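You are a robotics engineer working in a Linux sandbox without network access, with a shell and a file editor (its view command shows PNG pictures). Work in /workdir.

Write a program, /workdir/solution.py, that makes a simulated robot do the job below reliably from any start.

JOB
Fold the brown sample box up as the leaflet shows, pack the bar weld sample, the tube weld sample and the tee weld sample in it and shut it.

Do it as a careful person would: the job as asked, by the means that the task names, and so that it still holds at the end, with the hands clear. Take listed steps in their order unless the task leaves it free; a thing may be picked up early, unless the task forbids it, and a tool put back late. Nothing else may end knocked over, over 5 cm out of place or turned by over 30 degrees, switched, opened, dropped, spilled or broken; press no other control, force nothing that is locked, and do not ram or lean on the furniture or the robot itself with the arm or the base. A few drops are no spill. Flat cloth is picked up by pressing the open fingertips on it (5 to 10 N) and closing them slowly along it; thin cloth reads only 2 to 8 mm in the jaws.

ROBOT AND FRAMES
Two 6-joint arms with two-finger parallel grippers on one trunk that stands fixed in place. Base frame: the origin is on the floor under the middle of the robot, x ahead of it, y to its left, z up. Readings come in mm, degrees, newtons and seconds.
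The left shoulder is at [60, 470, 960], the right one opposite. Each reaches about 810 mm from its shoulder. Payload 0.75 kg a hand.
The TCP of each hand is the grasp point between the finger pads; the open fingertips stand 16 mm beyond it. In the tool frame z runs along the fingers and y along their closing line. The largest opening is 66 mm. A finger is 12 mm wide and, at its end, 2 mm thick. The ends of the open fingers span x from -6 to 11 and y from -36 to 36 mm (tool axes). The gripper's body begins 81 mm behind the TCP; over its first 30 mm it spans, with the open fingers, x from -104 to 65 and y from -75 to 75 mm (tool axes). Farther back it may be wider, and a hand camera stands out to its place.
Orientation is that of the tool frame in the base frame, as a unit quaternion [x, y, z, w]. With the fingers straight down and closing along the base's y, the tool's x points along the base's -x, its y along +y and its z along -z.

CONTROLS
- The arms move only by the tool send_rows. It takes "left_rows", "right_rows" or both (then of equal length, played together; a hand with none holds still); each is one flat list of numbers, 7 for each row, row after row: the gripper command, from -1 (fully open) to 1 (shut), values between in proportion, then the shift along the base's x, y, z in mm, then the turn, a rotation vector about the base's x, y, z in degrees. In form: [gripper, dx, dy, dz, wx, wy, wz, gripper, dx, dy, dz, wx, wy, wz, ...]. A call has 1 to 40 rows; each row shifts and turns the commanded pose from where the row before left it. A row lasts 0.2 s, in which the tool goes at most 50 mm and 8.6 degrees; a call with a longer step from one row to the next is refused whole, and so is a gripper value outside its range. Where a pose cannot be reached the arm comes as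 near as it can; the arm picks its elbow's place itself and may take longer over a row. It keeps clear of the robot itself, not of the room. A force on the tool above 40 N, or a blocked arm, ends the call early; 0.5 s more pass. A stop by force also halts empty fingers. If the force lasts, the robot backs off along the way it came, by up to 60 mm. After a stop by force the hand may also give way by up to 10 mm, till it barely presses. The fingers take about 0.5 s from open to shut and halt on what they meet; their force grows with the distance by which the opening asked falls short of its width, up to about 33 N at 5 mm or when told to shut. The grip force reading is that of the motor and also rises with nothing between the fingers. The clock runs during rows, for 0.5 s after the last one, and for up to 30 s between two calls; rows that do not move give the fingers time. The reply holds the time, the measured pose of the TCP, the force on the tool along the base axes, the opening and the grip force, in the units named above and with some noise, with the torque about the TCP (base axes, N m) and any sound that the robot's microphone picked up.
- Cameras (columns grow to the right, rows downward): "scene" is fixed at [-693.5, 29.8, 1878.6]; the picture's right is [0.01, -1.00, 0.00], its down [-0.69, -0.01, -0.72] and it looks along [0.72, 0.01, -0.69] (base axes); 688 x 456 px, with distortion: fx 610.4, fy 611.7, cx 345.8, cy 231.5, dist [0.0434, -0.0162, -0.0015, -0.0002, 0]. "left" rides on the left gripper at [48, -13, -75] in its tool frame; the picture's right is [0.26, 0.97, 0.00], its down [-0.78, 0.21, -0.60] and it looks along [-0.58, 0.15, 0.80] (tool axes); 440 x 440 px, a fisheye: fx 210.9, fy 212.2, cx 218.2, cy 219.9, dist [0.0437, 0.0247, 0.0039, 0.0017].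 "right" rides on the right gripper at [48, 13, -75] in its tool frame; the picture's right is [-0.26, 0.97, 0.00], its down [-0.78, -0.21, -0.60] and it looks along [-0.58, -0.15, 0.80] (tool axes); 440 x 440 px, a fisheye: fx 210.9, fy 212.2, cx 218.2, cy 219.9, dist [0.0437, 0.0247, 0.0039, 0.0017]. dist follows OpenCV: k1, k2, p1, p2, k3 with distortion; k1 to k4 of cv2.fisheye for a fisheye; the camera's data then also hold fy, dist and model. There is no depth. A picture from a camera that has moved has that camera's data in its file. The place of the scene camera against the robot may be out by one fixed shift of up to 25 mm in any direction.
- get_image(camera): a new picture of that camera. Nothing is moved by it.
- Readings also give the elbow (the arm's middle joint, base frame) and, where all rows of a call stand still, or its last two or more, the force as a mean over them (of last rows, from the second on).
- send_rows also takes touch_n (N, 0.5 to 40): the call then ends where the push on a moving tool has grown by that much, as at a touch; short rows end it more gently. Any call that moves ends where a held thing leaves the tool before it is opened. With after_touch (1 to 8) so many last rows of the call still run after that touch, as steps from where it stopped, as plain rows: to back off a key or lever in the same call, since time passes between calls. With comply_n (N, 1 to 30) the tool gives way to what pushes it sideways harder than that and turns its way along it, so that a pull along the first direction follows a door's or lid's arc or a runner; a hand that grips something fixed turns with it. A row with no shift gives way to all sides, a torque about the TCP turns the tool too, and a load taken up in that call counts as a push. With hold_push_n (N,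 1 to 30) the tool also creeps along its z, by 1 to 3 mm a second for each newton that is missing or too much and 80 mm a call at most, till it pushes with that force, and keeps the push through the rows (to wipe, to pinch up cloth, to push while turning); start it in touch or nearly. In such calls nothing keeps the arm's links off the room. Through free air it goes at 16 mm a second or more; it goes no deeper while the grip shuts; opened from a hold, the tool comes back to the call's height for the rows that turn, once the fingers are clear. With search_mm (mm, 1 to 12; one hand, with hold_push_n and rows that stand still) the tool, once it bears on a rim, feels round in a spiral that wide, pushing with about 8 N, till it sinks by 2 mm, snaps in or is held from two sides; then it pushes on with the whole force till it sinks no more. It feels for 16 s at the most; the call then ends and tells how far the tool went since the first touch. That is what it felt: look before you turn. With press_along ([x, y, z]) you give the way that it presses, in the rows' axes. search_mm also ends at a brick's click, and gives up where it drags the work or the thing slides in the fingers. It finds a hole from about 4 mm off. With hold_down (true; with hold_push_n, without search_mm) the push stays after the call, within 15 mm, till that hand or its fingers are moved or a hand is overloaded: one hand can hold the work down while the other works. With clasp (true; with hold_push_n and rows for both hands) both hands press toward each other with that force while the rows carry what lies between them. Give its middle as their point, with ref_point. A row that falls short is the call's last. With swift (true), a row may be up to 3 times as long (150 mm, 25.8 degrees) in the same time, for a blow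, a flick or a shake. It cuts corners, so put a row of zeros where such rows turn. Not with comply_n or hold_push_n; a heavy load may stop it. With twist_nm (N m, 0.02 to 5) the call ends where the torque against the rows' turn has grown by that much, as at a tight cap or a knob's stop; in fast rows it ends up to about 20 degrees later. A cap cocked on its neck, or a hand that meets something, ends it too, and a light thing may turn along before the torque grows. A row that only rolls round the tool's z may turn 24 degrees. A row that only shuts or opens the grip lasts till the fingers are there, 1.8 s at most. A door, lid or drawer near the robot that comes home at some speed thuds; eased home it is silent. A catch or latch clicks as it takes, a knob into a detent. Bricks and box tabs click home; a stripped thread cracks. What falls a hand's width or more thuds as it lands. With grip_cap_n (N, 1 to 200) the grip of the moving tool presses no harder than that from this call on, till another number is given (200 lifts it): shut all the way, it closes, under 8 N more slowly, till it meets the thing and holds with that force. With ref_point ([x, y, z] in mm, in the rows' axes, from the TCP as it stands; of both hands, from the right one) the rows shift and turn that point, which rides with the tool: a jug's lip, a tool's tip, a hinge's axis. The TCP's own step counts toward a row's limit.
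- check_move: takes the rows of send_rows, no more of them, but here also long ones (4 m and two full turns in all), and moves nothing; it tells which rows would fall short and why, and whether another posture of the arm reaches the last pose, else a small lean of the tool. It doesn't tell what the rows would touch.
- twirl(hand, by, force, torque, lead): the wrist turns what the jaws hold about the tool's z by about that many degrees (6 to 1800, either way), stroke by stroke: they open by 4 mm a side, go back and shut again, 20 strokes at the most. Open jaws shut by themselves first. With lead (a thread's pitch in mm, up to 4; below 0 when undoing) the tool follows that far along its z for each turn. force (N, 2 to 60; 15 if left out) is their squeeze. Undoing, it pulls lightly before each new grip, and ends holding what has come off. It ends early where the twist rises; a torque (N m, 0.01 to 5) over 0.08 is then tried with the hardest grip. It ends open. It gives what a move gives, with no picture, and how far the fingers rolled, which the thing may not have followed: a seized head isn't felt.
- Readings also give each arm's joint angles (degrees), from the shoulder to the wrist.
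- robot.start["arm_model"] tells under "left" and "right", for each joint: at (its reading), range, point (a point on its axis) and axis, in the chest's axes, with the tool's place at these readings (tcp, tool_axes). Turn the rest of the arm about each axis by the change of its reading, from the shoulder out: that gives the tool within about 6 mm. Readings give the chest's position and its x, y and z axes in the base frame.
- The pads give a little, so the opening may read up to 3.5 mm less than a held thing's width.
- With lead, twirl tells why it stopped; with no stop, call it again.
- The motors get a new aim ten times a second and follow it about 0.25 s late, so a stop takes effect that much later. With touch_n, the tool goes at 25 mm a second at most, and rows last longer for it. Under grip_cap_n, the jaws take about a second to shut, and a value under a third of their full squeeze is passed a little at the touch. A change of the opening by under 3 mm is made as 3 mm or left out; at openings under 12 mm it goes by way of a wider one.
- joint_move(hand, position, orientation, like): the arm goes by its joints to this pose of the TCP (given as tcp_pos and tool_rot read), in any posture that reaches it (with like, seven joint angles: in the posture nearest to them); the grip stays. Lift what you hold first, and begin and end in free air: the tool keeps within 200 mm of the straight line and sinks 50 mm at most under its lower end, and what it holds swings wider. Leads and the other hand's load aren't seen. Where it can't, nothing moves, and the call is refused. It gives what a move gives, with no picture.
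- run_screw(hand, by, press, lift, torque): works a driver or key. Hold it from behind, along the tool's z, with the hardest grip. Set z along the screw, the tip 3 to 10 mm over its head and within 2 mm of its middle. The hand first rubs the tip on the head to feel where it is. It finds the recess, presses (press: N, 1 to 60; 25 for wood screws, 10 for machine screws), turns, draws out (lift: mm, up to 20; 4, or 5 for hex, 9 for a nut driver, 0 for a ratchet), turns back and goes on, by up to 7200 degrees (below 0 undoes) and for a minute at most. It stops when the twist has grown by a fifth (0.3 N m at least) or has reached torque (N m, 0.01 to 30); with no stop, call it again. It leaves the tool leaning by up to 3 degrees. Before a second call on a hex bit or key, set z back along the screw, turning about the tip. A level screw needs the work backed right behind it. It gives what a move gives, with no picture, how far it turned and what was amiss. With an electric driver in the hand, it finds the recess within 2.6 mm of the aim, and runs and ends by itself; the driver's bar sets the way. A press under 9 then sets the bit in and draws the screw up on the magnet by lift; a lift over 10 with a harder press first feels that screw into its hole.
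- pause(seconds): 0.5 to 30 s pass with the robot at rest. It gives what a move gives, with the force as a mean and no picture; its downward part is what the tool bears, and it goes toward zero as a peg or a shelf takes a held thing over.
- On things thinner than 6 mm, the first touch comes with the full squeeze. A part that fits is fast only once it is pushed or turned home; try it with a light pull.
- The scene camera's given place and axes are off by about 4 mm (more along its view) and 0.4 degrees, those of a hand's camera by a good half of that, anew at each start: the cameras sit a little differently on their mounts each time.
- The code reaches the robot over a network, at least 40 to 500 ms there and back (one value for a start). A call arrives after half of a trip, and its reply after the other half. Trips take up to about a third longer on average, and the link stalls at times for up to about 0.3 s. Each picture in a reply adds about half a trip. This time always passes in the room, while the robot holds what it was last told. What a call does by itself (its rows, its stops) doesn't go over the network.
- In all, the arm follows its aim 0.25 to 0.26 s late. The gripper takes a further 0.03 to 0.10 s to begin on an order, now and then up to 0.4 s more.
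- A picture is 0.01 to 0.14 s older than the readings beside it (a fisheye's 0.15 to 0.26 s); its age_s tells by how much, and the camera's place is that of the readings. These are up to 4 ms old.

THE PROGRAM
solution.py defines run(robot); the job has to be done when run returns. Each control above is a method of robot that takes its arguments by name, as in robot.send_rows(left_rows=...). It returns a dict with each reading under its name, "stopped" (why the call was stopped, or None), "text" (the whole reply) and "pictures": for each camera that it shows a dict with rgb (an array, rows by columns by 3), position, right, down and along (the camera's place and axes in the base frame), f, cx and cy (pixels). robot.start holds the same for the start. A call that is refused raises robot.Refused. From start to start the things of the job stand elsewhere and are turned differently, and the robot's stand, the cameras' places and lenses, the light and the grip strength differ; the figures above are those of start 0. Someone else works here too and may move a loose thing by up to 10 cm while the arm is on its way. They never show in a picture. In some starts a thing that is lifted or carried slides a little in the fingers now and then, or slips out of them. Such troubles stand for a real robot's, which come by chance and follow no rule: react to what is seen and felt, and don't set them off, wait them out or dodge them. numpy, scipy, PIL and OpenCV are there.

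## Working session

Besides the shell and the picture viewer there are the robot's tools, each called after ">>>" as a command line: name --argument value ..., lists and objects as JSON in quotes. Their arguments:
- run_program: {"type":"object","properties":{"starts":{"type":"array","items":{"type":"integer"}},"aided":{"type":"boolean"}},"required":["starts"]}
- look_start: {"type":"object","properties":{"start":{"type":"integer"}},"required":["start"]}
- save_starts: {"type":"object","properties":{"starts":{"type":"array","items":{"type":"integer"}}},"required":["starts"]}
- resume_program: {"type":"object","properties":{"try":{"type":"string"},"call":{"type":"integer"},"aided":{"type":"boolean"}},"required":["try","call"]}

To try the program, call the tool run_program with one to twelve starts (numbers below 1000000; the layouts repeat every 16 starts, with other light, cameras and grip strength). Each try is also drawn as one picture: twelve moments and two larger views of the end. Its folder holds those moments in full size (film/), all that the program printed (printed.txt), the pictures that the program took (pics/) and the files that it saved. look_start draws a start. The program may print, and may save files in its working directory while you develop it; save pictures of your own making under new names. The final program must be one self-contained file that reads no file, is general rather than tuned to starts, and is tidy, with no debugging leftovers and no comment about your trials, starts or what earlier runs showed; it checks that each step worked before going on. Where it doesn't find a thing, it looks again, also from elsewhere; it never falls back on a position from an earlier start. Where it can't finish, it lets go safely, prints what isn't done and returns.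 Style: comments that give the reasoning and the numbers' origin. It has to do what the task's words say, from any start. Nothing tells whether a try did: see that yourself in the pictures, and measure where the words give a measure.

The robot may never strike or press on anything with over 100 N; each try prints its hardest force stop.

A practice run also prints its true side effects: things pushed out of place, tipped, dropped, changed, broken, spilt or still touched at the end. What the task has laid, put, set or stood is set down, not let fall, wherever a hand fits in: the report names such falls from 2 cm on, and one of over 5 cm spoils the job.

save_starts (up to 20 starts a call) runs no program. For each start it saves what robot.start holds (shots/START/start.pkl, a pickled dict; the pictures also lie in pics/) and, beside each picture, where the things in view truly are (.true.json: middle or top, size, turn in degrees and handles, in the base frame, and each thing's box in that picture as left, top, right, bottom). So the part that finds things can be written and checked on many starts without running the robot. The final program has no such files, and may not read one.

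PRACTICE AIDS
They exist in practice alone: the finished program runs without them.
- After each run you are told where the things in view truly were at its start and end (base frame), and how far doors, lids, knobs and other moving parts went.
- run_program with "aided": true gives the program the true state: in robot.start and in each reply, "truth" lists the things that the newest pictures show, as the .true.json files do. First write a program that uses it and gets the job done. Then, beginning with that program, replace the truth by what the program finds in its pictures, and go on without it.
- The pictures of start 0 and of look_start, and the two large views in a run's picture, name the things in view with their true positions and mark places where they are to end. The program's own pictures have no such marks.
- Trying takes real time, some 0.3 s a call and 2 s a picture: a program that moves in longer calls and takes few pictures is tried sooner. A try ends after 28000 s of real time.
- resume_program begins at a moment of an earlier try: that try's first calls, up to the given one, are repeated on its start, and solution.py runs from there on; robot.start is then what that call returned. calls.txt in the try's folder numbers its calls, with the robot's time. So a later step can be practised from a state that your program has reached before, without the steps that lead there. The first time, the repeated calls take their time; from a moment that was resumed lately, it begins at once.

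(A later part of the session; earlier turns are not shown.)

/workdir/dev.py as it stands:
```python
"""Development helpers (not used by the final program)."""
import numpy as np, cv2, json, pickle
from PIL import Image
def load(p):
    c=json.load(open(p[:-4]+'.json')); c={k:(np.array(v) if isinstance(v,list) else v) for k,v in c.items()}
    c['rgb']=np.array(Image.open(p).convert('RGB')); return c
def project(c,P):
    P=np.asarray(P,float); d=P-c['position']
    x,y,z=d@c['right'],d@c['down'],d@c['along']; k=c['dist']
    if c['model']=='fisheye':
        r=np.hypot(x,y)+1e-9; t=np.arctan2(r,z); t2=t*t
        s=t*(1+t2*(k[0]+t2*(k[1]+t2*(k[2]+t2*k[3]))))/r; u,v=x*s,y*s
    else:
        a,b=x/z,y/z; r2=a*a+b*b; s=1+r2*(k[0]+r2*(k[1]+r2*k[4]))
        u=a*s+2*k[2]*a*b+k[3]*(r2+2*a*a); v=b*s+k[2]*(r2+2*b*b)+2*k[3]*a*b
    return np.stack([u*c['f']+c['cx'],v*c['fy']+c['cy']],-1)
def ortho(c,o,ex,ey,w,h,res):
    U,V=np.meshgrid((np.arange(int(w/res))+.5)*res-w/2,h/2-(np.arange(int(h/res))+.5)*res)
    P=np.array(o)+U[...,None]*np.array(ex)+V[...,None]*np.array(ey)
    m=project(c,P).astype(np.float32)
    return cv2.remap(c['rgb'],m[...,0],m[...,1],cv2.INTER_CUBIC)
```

View /workdir/v/a.png

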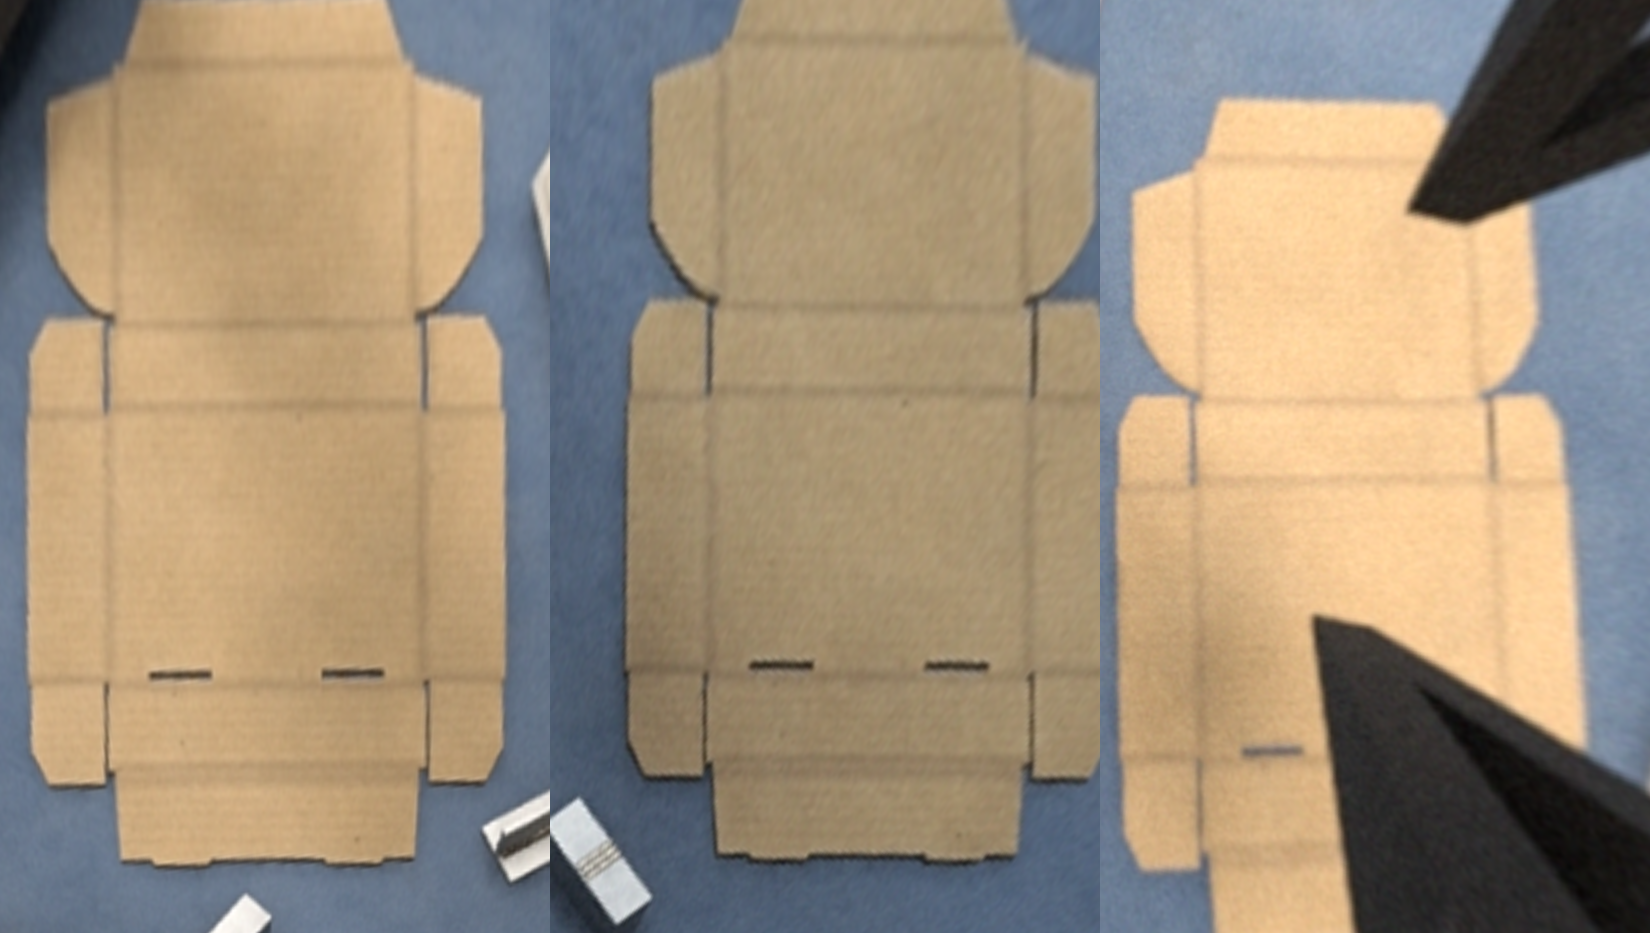

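```bash
cd /workdir; python3 - <<'E'
import sys; sys.path.insert(0,'/workdir')
from dev import *
ims=[]
res=3.0; W,H=1300,960
for s in range(16):
    out=None
    for cam in ('right','left','scene'):
        c=load(f'/workdir/shots/{s}/pics/000_{cam}.png')
        im=ortho(c,[480,50,740],[0,-1,0],[1,0,0],W,H,res).astype(int)
        good=(np.abs(im[...,2]-im[...,0])>0.2*im.max(-1))&(im.max(-1)>50)
        if out is None: out=im*0; 
        if cam=='scene': out[(out.sum(-1)==0)]=im[(out.sum(-1)==0)]
        out[good]=im[good]
    out=np.ascontiguousarray(out.astype(np.uint8))
    px=lambda x,y:(int((W/2-(y-50))/res),int((H/2-(x-480))/res))
    for sy in (470,-470): cv2.circle(out,px(60,sy),int(600/res),(255,0,0),1); cv2.circle(out,px(60,sy),4,(255,0,0),-1)
    cv2.line(out,px(190,700),px(190,-600),(0,255,0),1)
    cv2.putText(out,str(s),(5,20),0,0.7,(255,255,0),2)
    ims.append(out)
Image.fromarray(np.vstack([np.hstack(ims[i*4:i*4+4]) for i in range(4)])).save('/workdir/v/a.png')
E
python3 -c "
import importlib
for m in 'mujoco numba torch sklearn matplotlib skimage cv2 scipy'.split():
    try: print(m, importlib.import_module(m).__version__)
    except Exception as e: print(m,'no')
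"; which gcc g++ cc
```

```text
mujoco 3.10.0
numba no
torch no
sklearn no
matplotlib no
skimage no
cv2 4.12.0
scipy 1.16.1
which: no gcc in (/usr/local/sbin:/usr/local/bin:/usr/sbin:/usr/bin:/sbin:/bin)
which: no g++ in (/usr/local/sbin:/usr/local/bin:/usr/sbin:/usr/bin:/sbin:/bin)
which: no cc in (/usr/local/sbin:/usr/local/bin:/usr/sbin:/usr/bin:/sbin:/bin)
```

View /workdir/v/a.png

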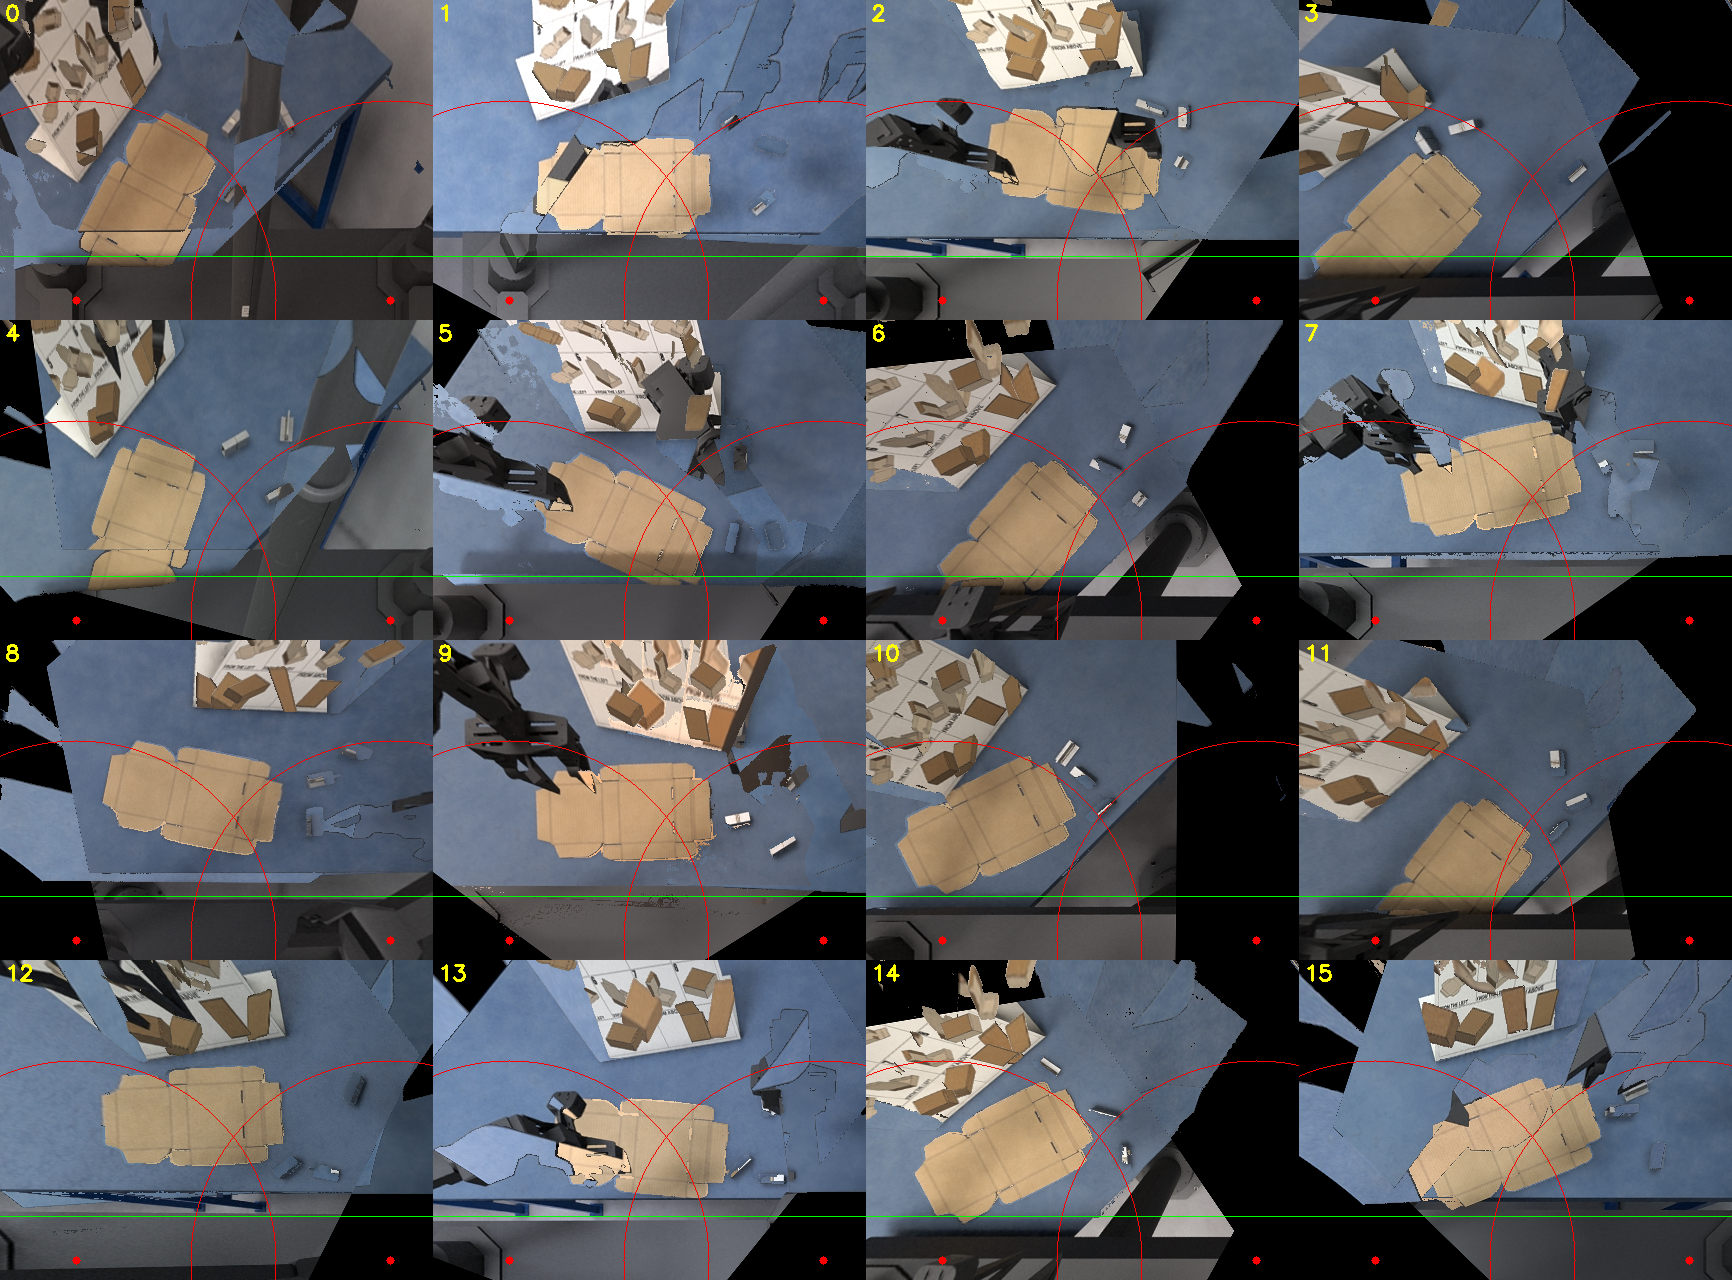

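View /workdir/runs/002_start2/film.png

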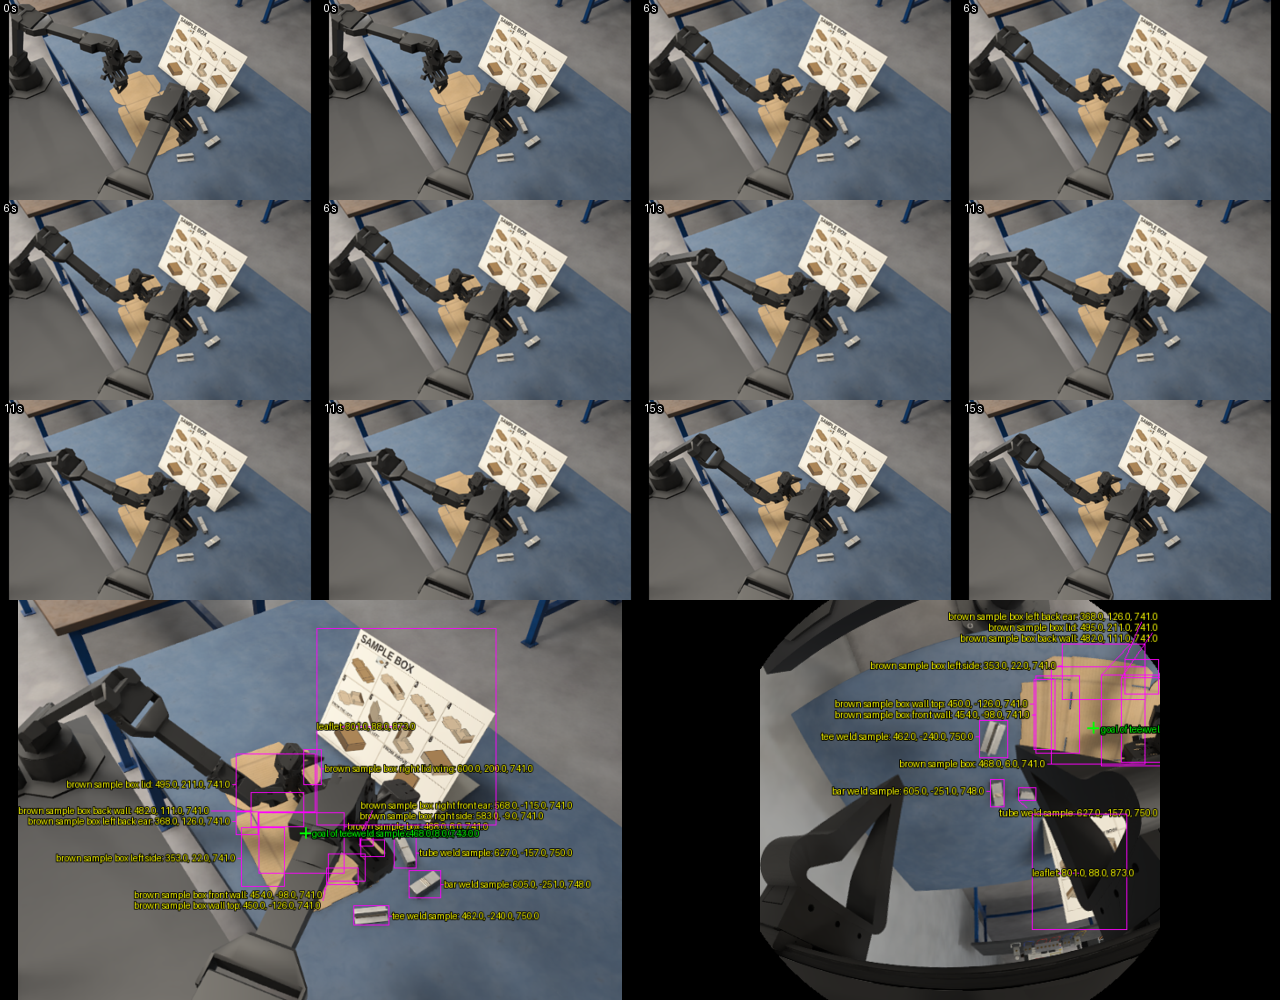

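```bash
cd /workdir
cat > lib.py <<'E'
import numpy as np, json
from scipy.spatial.transform import Rotation as Rot
np.set_printoptions(suppress=True,precision=1,linewidth=200)
A=lambda *a: np.array(a,float)
def unit(v): v=np.asarray(v,float); return v/np.linalg.norm(v)
def frame(z,y):
    z=unit(z); y=np.asarray(y,float); y=unit(y-z*(y@z)); return Rot.from_matrix(np.column_stack([np.cross(y,z),y,z]))
def rz(a): return Rot.from_euler('z',a,degrees=True)
def rv(ax,a): return Rot.from_rotvec(unit(ax)*a,degrees=True)
DOWN=Rot.from_quat([0,1,0,0])
class Bot:
    def __init__(s,robot):
        s.r=robot; s.last=robot.start; s.cmd={h:s.pose(h) for h in ('left','right')}; s.g={h:1-s.last[h+'_finger_gap']/33 for h in s.cmd}
        s.T={}; s.note(robot.start); s.n=0
    def note(s,r):
        for t in r.get('truth') or []: s.T[t['name'].replace('brown sample box ','').replace('brown sample ','')]=t
    def pose(s,h): return np.array(s.last[h+'_tcp_pos']),Rot.from_quat(s.last[h+'_tool_rot'])
    def tip(s,h): p,R=s.pose(h); return p+R.apply([0,0,16])
    def angles(s):
        ab=lambda n:''.join(w[0] for w in n.split()) if ' ' in n else n
        b=s.T['box']; return f"box {b['centre']} {b['yaw']} t{b['tilt']} "+' '.join(f"{ab(n)}={t['now']:.0f}" for n,t in s.T.items() if 'now' in t and abs(t['now'])>0.5)
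    def pic(s,c):
        r=s.r.get_image(camera=c); s.n+=1; s.note(r); print(s.n,'PIC',c,s.angles()); return r['pictures'][c]
    def path(s,h,wps,g=None,step=30,astep=6,still=1,**kw):
        """wps: list of (tip position, rotation)"""
        if g is not None: s.g[h]=g
        rows=[]; p0,R0=s.cmd[h]
        for t,R in wps:
            R=R0 if R is None else R
            p=np.asarray(t,float)-R.apply([0,0,16]); d=p-p0; w=(R*R0.inv()).as_rotvec(degrees=True)
            n=int(max(1,np.ceil(np.linalg.norm(d)/step),np.ceil(np.linalg.norm(w)/astep)))
            rows+=[[s.g[h],*(d/n),*(w/n)]]*n; p0,R0=p,R
        rows+=[[s.g[h],0,0,0,0,0,0]]*still
        for i in range(0,len(rows),40):
            r=s.send(h,rows[i:i+40],**kw)
            if r['stopped']: break
        s.cmd[h]=(p0,R0) if not r['stopped'] else s.pose(h)
        print(s.n,h,'cmd',p0+R0.apply([0,0,16]),'tip',s.tip(h),'dR',(s.pose(h)[1]*R0.inv()).as_rotvec(degrees=True),'F',r[h+'_wrist_force'],'gap',r[h+'_finger_gap'],r['stopped'] or '',r.get('sound',''),'|',s.angles())
        return r
    def send(s,h,rows,**kw):
        r=s.r.send_rows(**{h+'_rows':[float(x) for q in rows for x in q]},**kw); s.n+=1; s.last=r; s.note(r); return r
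    def go(s,h,t,R=None,**kw): return s.path(h,[(t,R)],**kw)
E
cat > solution.py <<'E'
import sys,time; sys.path.insert(0,'/workdir')
from lib import *
def run(robot):
    t0=time.time()
    b=Bot(robot)
    # right hand holds the base
    Rr=rv([1,0,0],30)*DOWN
    b.go('right',[360,10,800],Rr,g=1)
    for i in range(3): b.go('right',[360,10,800],Rr)
    r=b.go('right',[360,10,735],Rr,step=5,touch_n=5); print(r['text'])
    r=b.send('right',[[1,0,0,0,0,0,0]]*8,hold_push_n=8,hold_down=True,press_along=[0,0,-1]); print(r['text'])
    Rl=rv([1,0,0],-25)*rz(90)*DOWN
    b.go('left',[400,130,1000],DOWN,g=1)
    b.go('left',[545,90,800],Rl)
    b.pic('left'); b.pic('right'); b.pic('scene')
    b.go('left',[545,90,730],Rl,step=5,touch_n=4)
    z=b.tip('left')[2]
    b.go('left',[545,90,z],Rl)
    b.pic('left'); b.pic('right')
    b.go('left',[520,90,z],Rl,step=3)
    b.pic('left'); b.pic('right')
    for a in (10,20,40,60,90):
        a=np.radians(a)
        b.go('left',[479+40*np.cos(a),90,z+40*np.sin(a)],Rl,step=3)
        b.pic('right')
    b.go('left',[530,90,790],Rl); b.pic('right'); b.pic('left'); b.pic('scene')
    print(time.time()-t0)
E
```

```text
(no output)
```

>>> run_program --starts '[1]' --aided true

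```text
start 1: the program ran to its end; ended at 35 s after 32 calls; force stops 0; side effects: wj box is still touched; picture: runs/003_start1/film.png
truly, at the start (base frame, mm): brown sample box middle [388.0, 59.0, 741.0], turned 1.0 degrees; bar weld sample middle [589.0, -182.0, 748.0], turned -49.0 degrees; brown sample box inside top [388.0, 60.0, 743.0], turned 1.0 degrees; tube weld sample middle [497.0, -300.0, 750.0], turned -108.0 degrees; tee weld sample middle [334.0, -276.0, 750.0], turned -48.0 degrees; brown sample box left side middle [272.0, 57.0, 741.0], turned to 0.0 degrees (shut 90.0, open 0.0); brown sample box left front ear middle [274.0, -51.0, 741.0], turned to -0.0 degrees (shut 90.0, open 0.0); brown sample box front wall middle [390.0, -47.0, 741.0], turned to -0.0 degrees (shut 90.0, open 0.0); brown sample box wall top middle [390.0, -75.0, 741.0], turned to -0.0 degrees (shut 90.0, open 0.0); brown sample box inner wall middle [390.0, -101.0, 741.0], turned to 0.0 degrees (shut 90.0, open 0.0); brown sample box left back ear middle [271.0, 162.0, 741.0], turned to 0.0 degrees (shut 90.0, open 0.0); brown sample box back wall middle [386.0, 164.0, 741.0], turned to -0.0 degrees (shut 90.0, open 0.0); brown sample box right side middle [504.0, 60.0, 741.0], turned to 0.0 degrees (shut 90.0, open 0.0); brown sample box right front ear middle [505.0, -47.0, 741.0], turned to -0.0 degrees (shut 90.0, open 0.0); brown sample box left lid wing middle [279.0, 266.0, 741.0], turned to 0.0 degrees (shut 90.0, open 0.0); brown sample box right back ear middle [502.0, 166.0, 741.0], turned to 0.0 degrees (shut 90.0, open 0.0)
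truly, at the end (base frame, mm): brown sample box middle [390.0, 63.0, 741.0], turned 1.0 degrees; bar weld sample middle [589.0, -182.0, 748.0], turned -49.0 degrees; brown sample box inside top [390.0, 65.0, 743.0], turned 1.0 degrees; tube weld sample middle [497.0, -300.0, 750.0], turned -108.0 degrees; tee weld sample middle [334.0, -276.0, 750.0], turned -48.0 degrees; brown sample box front wall middle [392.0, -42.0, 741.0], turned to 0.0 degrees (shut 90.0, open 0.0); brown sample box wall top middle [392.0, -70.0, 742.0], turned to -0.0 degrees (shut 90.0, open 0.0); brown sample box right side middle [506.0, 65.0, 742.0], turned to 0.0 degrees (shut 90.0, open 0.0); brown sample box left front ear middle [276.0, -46.0, 742.0], turned to 0.0 degrees (shut 90.0, open 0.0); brown sample box left side middle [275.0, 62.0, 742.0], turned to 0.0 degrees (shut 90.0, open 0.0); brown sample box right back ear middle [504.0, 170.0, 742.0], turned to 0.0 degrees (shut 90.0, open 0.0); brown sample box inner wall middle [393.0, -97.0, 742.0], turned to -0.0 degrees (shut 90.0, open 0.0); brown sample box right front ear middle [507.0, -42.0, 742.0], turned to 0.0 degrees (shut 90.0, open 0.0); brown sample box back wall middle [389.0, 169.0, 741.0], turned to 0.0 degrees (shut 90.0, open 0.0); brown sample box left back ear middle [273.0, 167.0, 742.0], turned to 0.0 degrees (shut 90.0, open 0.0); brown sample box right lid wing middle [493.0, 274.0, 742.0], turned to 0.0 degrees (shut 90.0, open 0.0)
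truly, parts that move: brown sample box left side turns from 90 (shut) to 0 (open) degrees: 0 at the start, 0 to 0 on the way, 0 at the end; brown sample box left front ear turns from 90 (shut) to 0 (open) degrees: -0 at the start, -0 to -0 on the way, 0 at the end; brown sample box front wall turns from 90 (shut) to 0 (open) degrees: -0 at the start, -0 to -0 on the way, 0 at the end; brown sample box wall top turns from 90 (shut) to 0 (open) degrees: -0 at the start, -0 to -0 on the way, -0 at the end; brown sample box inner wall turns from 90 (shut) to 0 (open) degrees: 0 at the start, 0 to 0 on the way, -0 at the end; brown sample box left back ear turns from 90 (shut) to 0 (open) degrees: 0 at the start, 0 to 0 on the way, 0 at the end; brown sample box back wall turns from 90 (shut) to 0 (open) degrees: -0 at the start, -0 to -0 on the way, 0 at the end; brown sample box right side turns from 90 (shut) to 0 (open) degrees: 0 at the start, 0 to 0 on the way, 0 at the end
t position: [-0.0, 0.0, 960.2]
chest axes: [[1.0, 0.0, 0.0002], [0.0, 1.0, 0.0001], [-0.0002, -0.0001, 1.0]]
7 left cmd [ 400.  130. 1000.] tip [398.4 129.3 995.7] dR [0.3 0.9 0.2] F [9.7, -10.8, 2.3] gap 0.0   | box [390.0, 62.0, 741.0] 1.0 t0 
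8 left cmd [545.  90. 800.] tip [538.3  91.8 799.5] dR [1.6 0.1 0.1] F [-14.0, 7.8, 2.5] gap 0.0   | box [390.0, 63.0, 741.0] 1.0 t0 
9 PIC left box [390.0, 63.0, 741.0] 1.0 t0 
10 PIC right box [390.0, 63.0, 741.0] 1.0 t0 
11 PIC scene box [390.0, 63.0, 741.0] 1.0 t0 
12 left cmd [545.  90. 730.] tip [539.4  92.1 779. ] dR [1.7 0.3 0.5] F [-7.2, 5.6, -1.8] gap 0.0 stopped in row 6 (left hand): the force on the tool changed by as much as was asked; the commanded pose now lies on the row's line, as far along as the tool got  | box [390.0, 63.0, 741.0] 1.0 t0 
13 left cmd [545.  90. 779.] tip [545.   86.3 787.9] dR [-0.7 -0.5  0.2] F [-13.9, 7.0, 2.5] gap 0.0   | box [390.0, 63.0, 741.0] 1.0 t0 
14 PIC left box [390.0, 63.0, 741.0] 1.0 t0 
15 PIC right box [390.0, 63.0, 741.0] 1.0 t0 
16 left cmd [520.  90. 779.] tip [522.9  91.6 777.1] dR [-0.1  0.4  0.7] F [15.3, -9.6, -5.6] gap 0.0   | box [390.0, 63.0, 741.0] 1.0 t0 
17 PIC left box [390.0, 63.0, 741.0] 1.0 t0 
18 PIC right box [390.0, 63.0, 741.0] 1.0 t0 
19 left cmd [518.4  90.  786. ] tip [521.7  91.8 783.6] dR [-0.3  0.1  0.6] F [15.4, -8.2, -5.4] gap 0.0   | box [390.0, 63.0, 741.0] 1.0 t0 
20 PIC right box [390.0, 63.0, 741.0] 1.0 t0 
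21 left cmd [516.6  90.  792.7] tip [520.5  90.5 790.5] dR [-0.4 -0.   0.3] F [15.1, -7.8, -4.8] gap 0.0   | box [390.0, 63.0, 741.0] 1.0 t0 
22 PIC right box [390.0, 63.0, 741.0] 1.0 t0 
23 left cmd [509.6  90.  804.7] tip [513.6  90.9 803.6] dR [-0.3 -0.1  0.4] F [13.5, -8.9, -5.1] gap 0.0   | box [390.0, 63.0, 741.0] 1.0 t0 
24 PIC right box [390.0, 63.0, 741.0] 1.0 t0 
25 left cmd [499.   90.  813.6] tip [503.4  90.7 812.4] dR [-0.3  0.1  0.3] F [14.5, -8.3, -3.7] gap 0.0   | box [390.0, 63.0, 741.0] 1.0 t0 
26 PIC right box [390.0, 63.0, 741.0] 1.0 t0 
27 left cmd [479.  90. 819.] tip [483.4  91.3 819.2] dR [-0.2 -0.1  0.2] F [13.0, -7.9, -3.9] gap 0.0   | box [390.0, 63.0, 741.0] 1.0 t0 
28 PIC right box [390.0, 63.0, 741.0] 1.0 t0 
29 left cmd [530.  90. 790.] tip [529.8  89.2 798.6] dR [-0.8 -0.4  0.6] F [-13.4, 8.2, 2.2] gap 0.0   | box [390.0, 63.0, 741.0] 1.0 t0 
30 PIC right box [390.0, 63.0, 741.0] 1.0 t0 
31 PIC left box [390.0, 63.0, 741.0] 1.0 t0 
32 PIC scene box [390.0, 63.0, 741.0] 1.0 t0 
68.67453503608704
```

```bash
cd /workdir; head -62 runs/003_start1/printed.txt | cut -c1-400 | grep -v "^left_\|chest"; ls runs/003_start1/pics | head -30
cat > sheet.py <<'E'
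import sys,glob
from PIL import Image, ImageDraw
run=sys.argv[1]; keys=sys.argv[2].split(','); cols=int(sys.argv[3]) if len(sys.argv)>3 else 4; sc=float(sys.argv[4]) if len(sys.argv)>4 else 1
d=sorted(glob.glob(f'/workdir/runs/{run}*'))[0]
fs=[]
allp=sorted(glob.glob(d+'/pics/*.png'))
for k in keys:
    if k.startswith('i'): fs.append(allp[int(k[1:])])
    elif k.startswith('f'): fs+=sorted(glob.glob(f'{d}/film/{int(k[1:]):02d}_*.png'))
    elif ':' in k: a,b=k.split(':'); fs+=[f for f in allp if int(a)<=int(f.split('/')[-1].split('_')[0])<=int(b)]
    else: fs+=sorted(glob.glob(f'{d}/pics/{int(k):03d}_*.png'))
ims=[]
for f in fs:
    im=Image.open(f).convert('RGB'); im=im.resize((int(im.width*sc),int(im.height*sc)),Image.LANCZOS); ImageDraw.Draw(im).text((3,3),f.split('/')[-1],fill=(255,255,0)); ims.append(im)
rows=[ims[i:i+cols] for i in range(0,len(ims),cols)]
W=max(sum(i.width for i in r) for r in rows); H=sum(max(i.height for i in r) for r in rows)
o=Image.new('RGB',(W,H)); y=0
for r in rows:
    x=0
    for i in r: o.paste(i,(x,y)); x+=i.width
    y+=max(i.height for i in r)
o.save('/workdir/v/a.png'); print(o.size)
E
python3 sheet.py 003 0:16 4
```

```text
1 right cmd [360.  10. 800.] tip [359.6   4.6 797.9] dR [-0.6 -0.  -0.7] F [-4.0, -4.2, 3.1] gap 0.0   | box [388.0, 59.0, 741.0] 1.0 t0 
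2 right cmd [360.  10. 800.] tip [360.    5.1 798.1] dR [-0.5 -0.2 -0.6] F [-3.3, -3.6, 2.9] gap 0.0   | box [388.0, 59.0, 741.0] 1.0 t0 
3 right cmd [360.  10. 800.] tip [359.7   5.  798.3] dR [-0.5 -0.2 -0.6] F [-3.4, -4.6, 3.7] gap 0.0   | box [388.0, 59.0, 741.0] 1.0 t0 
4 right cmd [360.  10. 800.] tip [359.7   5.  798.3] dR [-0.5 -0.2 -0.6] F [-1.8, -3.6, 4.1] gap 0.0   | box [388.0, 59.0, 741.0] 1.0 t0 
5 right cmd [360.  10. 735.] tip [361.3   7.6 745. ] dR [ 0.2 -0.8 -0.7] F [2.3, 3.6, -2.9] gap 0.0 stopped in row 14 (right hand): the force on the tool changed by as much as was asked; the commanded pose now lies on the row's line, as far along as the tool got  | box [389.0, 60.0, 741.0] 1.0 t0 
time: 9.6
right_tcp_pos: [361.0, -0.4, 758.8]
right_tool_rot: [0.004, 0.965, 0.26, 0.008]
right_wrist_force: [2.3, 3.6, -2.9]
right_torque: [0.09, 0.05, 0.05]
right_finger_gap: 0.0
right_finger_force: 26.1
right_joint angles: [51.1, 44.3, 0.0, 88.0, 39.4, 28.5, 19.7]
right_elbow: [218.0, -273.9, 1133.1]
right joints allow a turn about the tool's z of: [150.0, -190.0]
stopped in row 14 (right hand): the force on the tool changed by as much as was asked; the commanded pose now lies on the row's line, as far along as the tool got
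time: 11.8
right_tcp_pos: [362.5, 2.2, 758.8]
right_tool_rot: [0.004, 0.963, 0.269, 0.01]
right_wrist_force: [-6.4, -7.7, 10.3]
right_mean force: [-3.61, -4.76, 8.49]
right_still pressing with: 8
right_torque: [0.09, -0.02, -0.07]
right_finger_gap: 0.0
right_finger_force: 25.6
right_joint angles: [51.0, 44.6, 0.0, 87.9, 41.5, 27.8, 17.7]
right_elbow: [219.1, -273.0, 1131.8]
right joints allow a turn about the tool's z of: [150.0, -190.0]
7 left cmd [ 400.  130. 1000.] tip [398.4 129.3 995.7] dR [0.3 0.9 0.2] F [9.7, -10.8, 2.3] gap 0.0   | box [390.0, 62.0, 741.0] 1.0 t0 
8 left cmd [545.  90. 800.] tip [538.3  91.8 799.5] dR [1.6 0.1 0.1] F [-14.0, 7.8, 2.5] gap 0.0   | box [390.0, 63.0, 741.0] 1.0 t0 
9 PIC left box [390.0, 63.0, 741.0] 1.0 t0 
10 PIC right box [390.0, 63.0, 741.0] 1.0 t0 
11 PIC scene box [390.0, 63.0, 741.0] 1.0 t0 
12 left cmd [545.  90. 730.] tip [539.4  92.1 779. ] dR [1.7 0.3 0.5] F [-7.2, 5.6, -1.8] gap 0.0 stopped in row 6 (left hand): the force on the tool changed by as much as was asked; the commanded pose now lies on the row's line, as far along as the tool got  | box [390.0, 63.0, 741.0] 1.0 t0 
13 left cmd [545.  90. 779.] tip [545.   86.3 787.9] dR [-0.7 -0.5  0.2] F [-13.9, 7.0, 2.5] gap 0.0   | box [390.0, 63.0, 741.0] 1.0 t0 
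14 PIC left box [390.0, 63.0, 741.0] 1.0 t0 
15 PIC right box [390.0, 63.0, 741.0] 1.0 t0 
16 left cmd [520.  90. 779.] tip [522.9  91.6 777.1] dR [-0.1  0.4  0.7] F [15.3, -9.6, -5.6] gap 0.0   | box [390.0, 63.0, 741.0] 1.0 t0 
17 PIC left box [390.0, 63.0, 741.0] 1.0 t0 
18 PIC right box [390.0, 63.0, 741.0] 1.0 t0 
19 left cmd [518.4  90.  786. ] tip [521.7  91.8 783.6] dR [-0.3  0.1  0.6] F [15.4, -8.2, -5.4] gap 0.0   | box [390.0, 63.0, 741.0] 1.0 t0 
000_left.json
000_left.png
000_right.json
000_right.png
000_scene.json
000_scene.png
012_left.json
012_left.png
013_right.json
013_right.png
014_scene.json
014_scene.png
017_left.json
017_left.png
018_right.json
018_right.png
021_left.json
021_left.png
022_right.json
022_right.png
024_right.json
024_right.png
026_right.json
026_right.png
029_right.json
029_right.png
031_right.json
031_right.png
033_right.json
033_right.png
(2008, 912)
```

```bash
cd /workdir; python3 sheet.py 003 12,13,14,29 2 1.6
```

```text
(1804, 1433)
```

View /workdir/v/a.png

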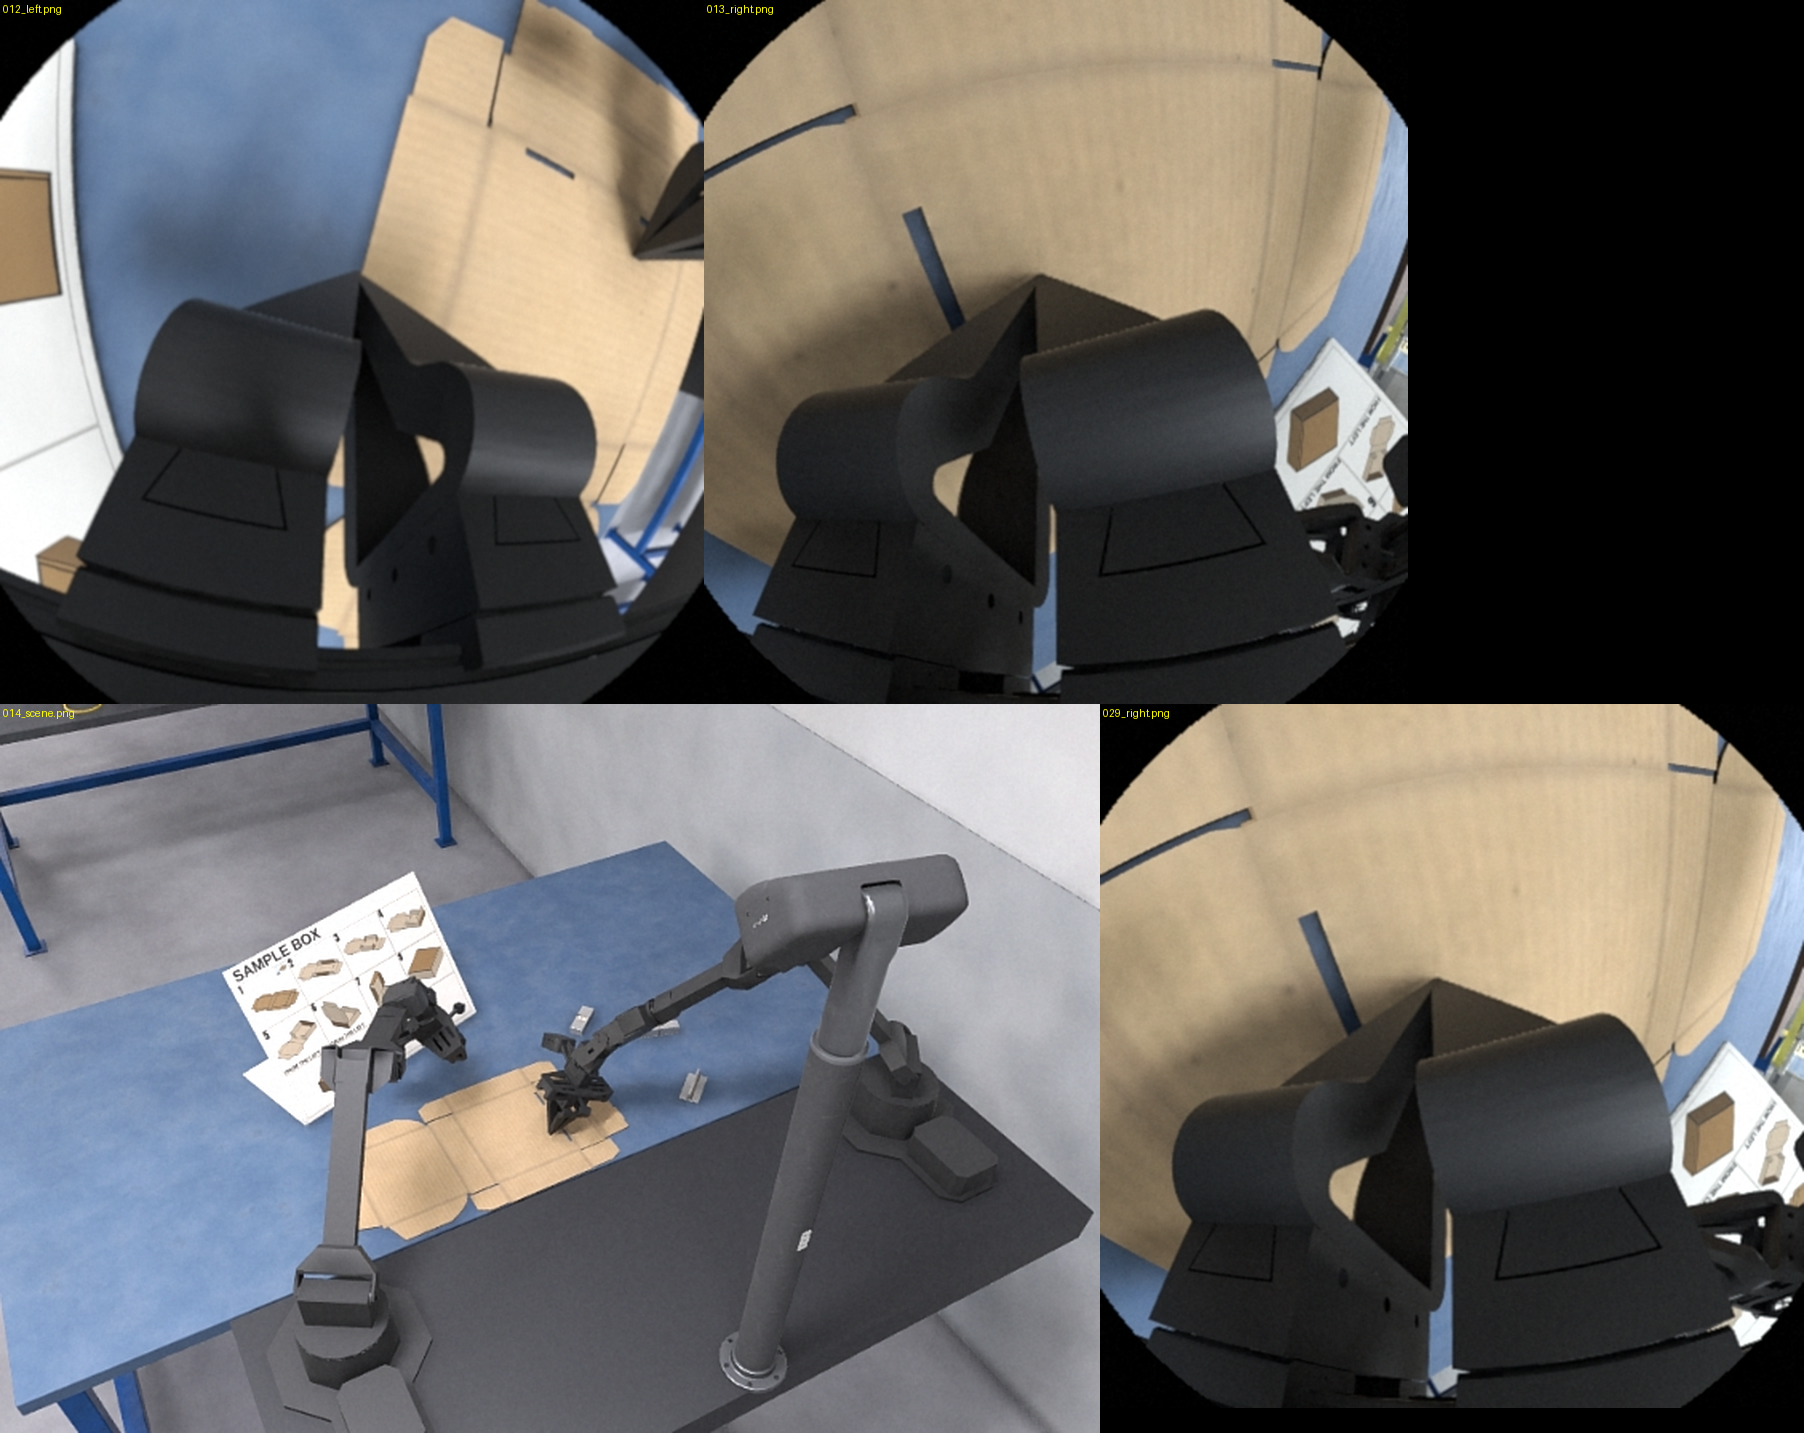

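```bash
cd /workdir; python3 - <<'E'
s=open('lib.py').read()
s=s.replace("""    def note(s,r):
""","""    def resume(s,run,call):
        import glob
        H=pickle.load(open(glob.glob(f'/workdir/runs/{run}*/hist.pkl')[0],'rb')); k=max(n for n in H if n<=call)
        s.cmd,s.g,T=H[k]; s.T={**T,**s.T}; s.n=call; s.H={n:v for n,v in H.items() if n<=call}
    H={}
    def save(s):
        s.H[s.n]=(dict(s.cmd),dict(s.g),dict(s.T)); pickle.dump(s.H,open('hist.pkl','wb'))
    def note(s,r):
""").replace("import numpy as np, json","import numpy as np, json, pickle").replace("""'|',s.angles())
        return r""","""'|',s.angles())
        s.save(); return r""").replace("r['stopped'] or ''","(r['stopped'] or '')[:90]")
open('lib.py','w').write(s)
E
cat > solution.py <<'E'
import sys,time; sys.path.insert(0,'/workdir')
from lib import *
def run(robot):
    t0=time.time()
    b=Bot(robot)
    Rr=rv([1,0,0],30)*DOWN
    b.go('right',[360,20,800],Rr,g=1)
    b.go('right',[360,20,750],Rr,step=10)
    for z in (745,741,737): b.go('right',[360,20,z],Rr,step=5)
    Rl=rv([0,1,0],-10)*rz(90)*DOWN
    b.go('left',[400,130,1000],DOWN,g=1)
    b.go('left',[548,90,800],Rl)
    for z in (760,750,745,741,737): b.go('left',[548,90,z],Rl,step=5)
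    b.pic('left'); b.pic('scene')
    z=740
    for x in (540,534,528,522,517): b.go('left',[x,90,z],Rl,step=3)
    b.pic('left')
    for a in (5,10,15,20,30,40,60,90):
        a=np.radians(a)
        b.go('left',[477+40*np.cos(a),90,z+40*np.sin(a)],Rl,step=3)
    b.pic('left')
    b.go('left',[530,90,790],Rl); b.pic('left'); b.pic('scene')
    print(time.time()-t0)
E
```

```text
(no output)
```

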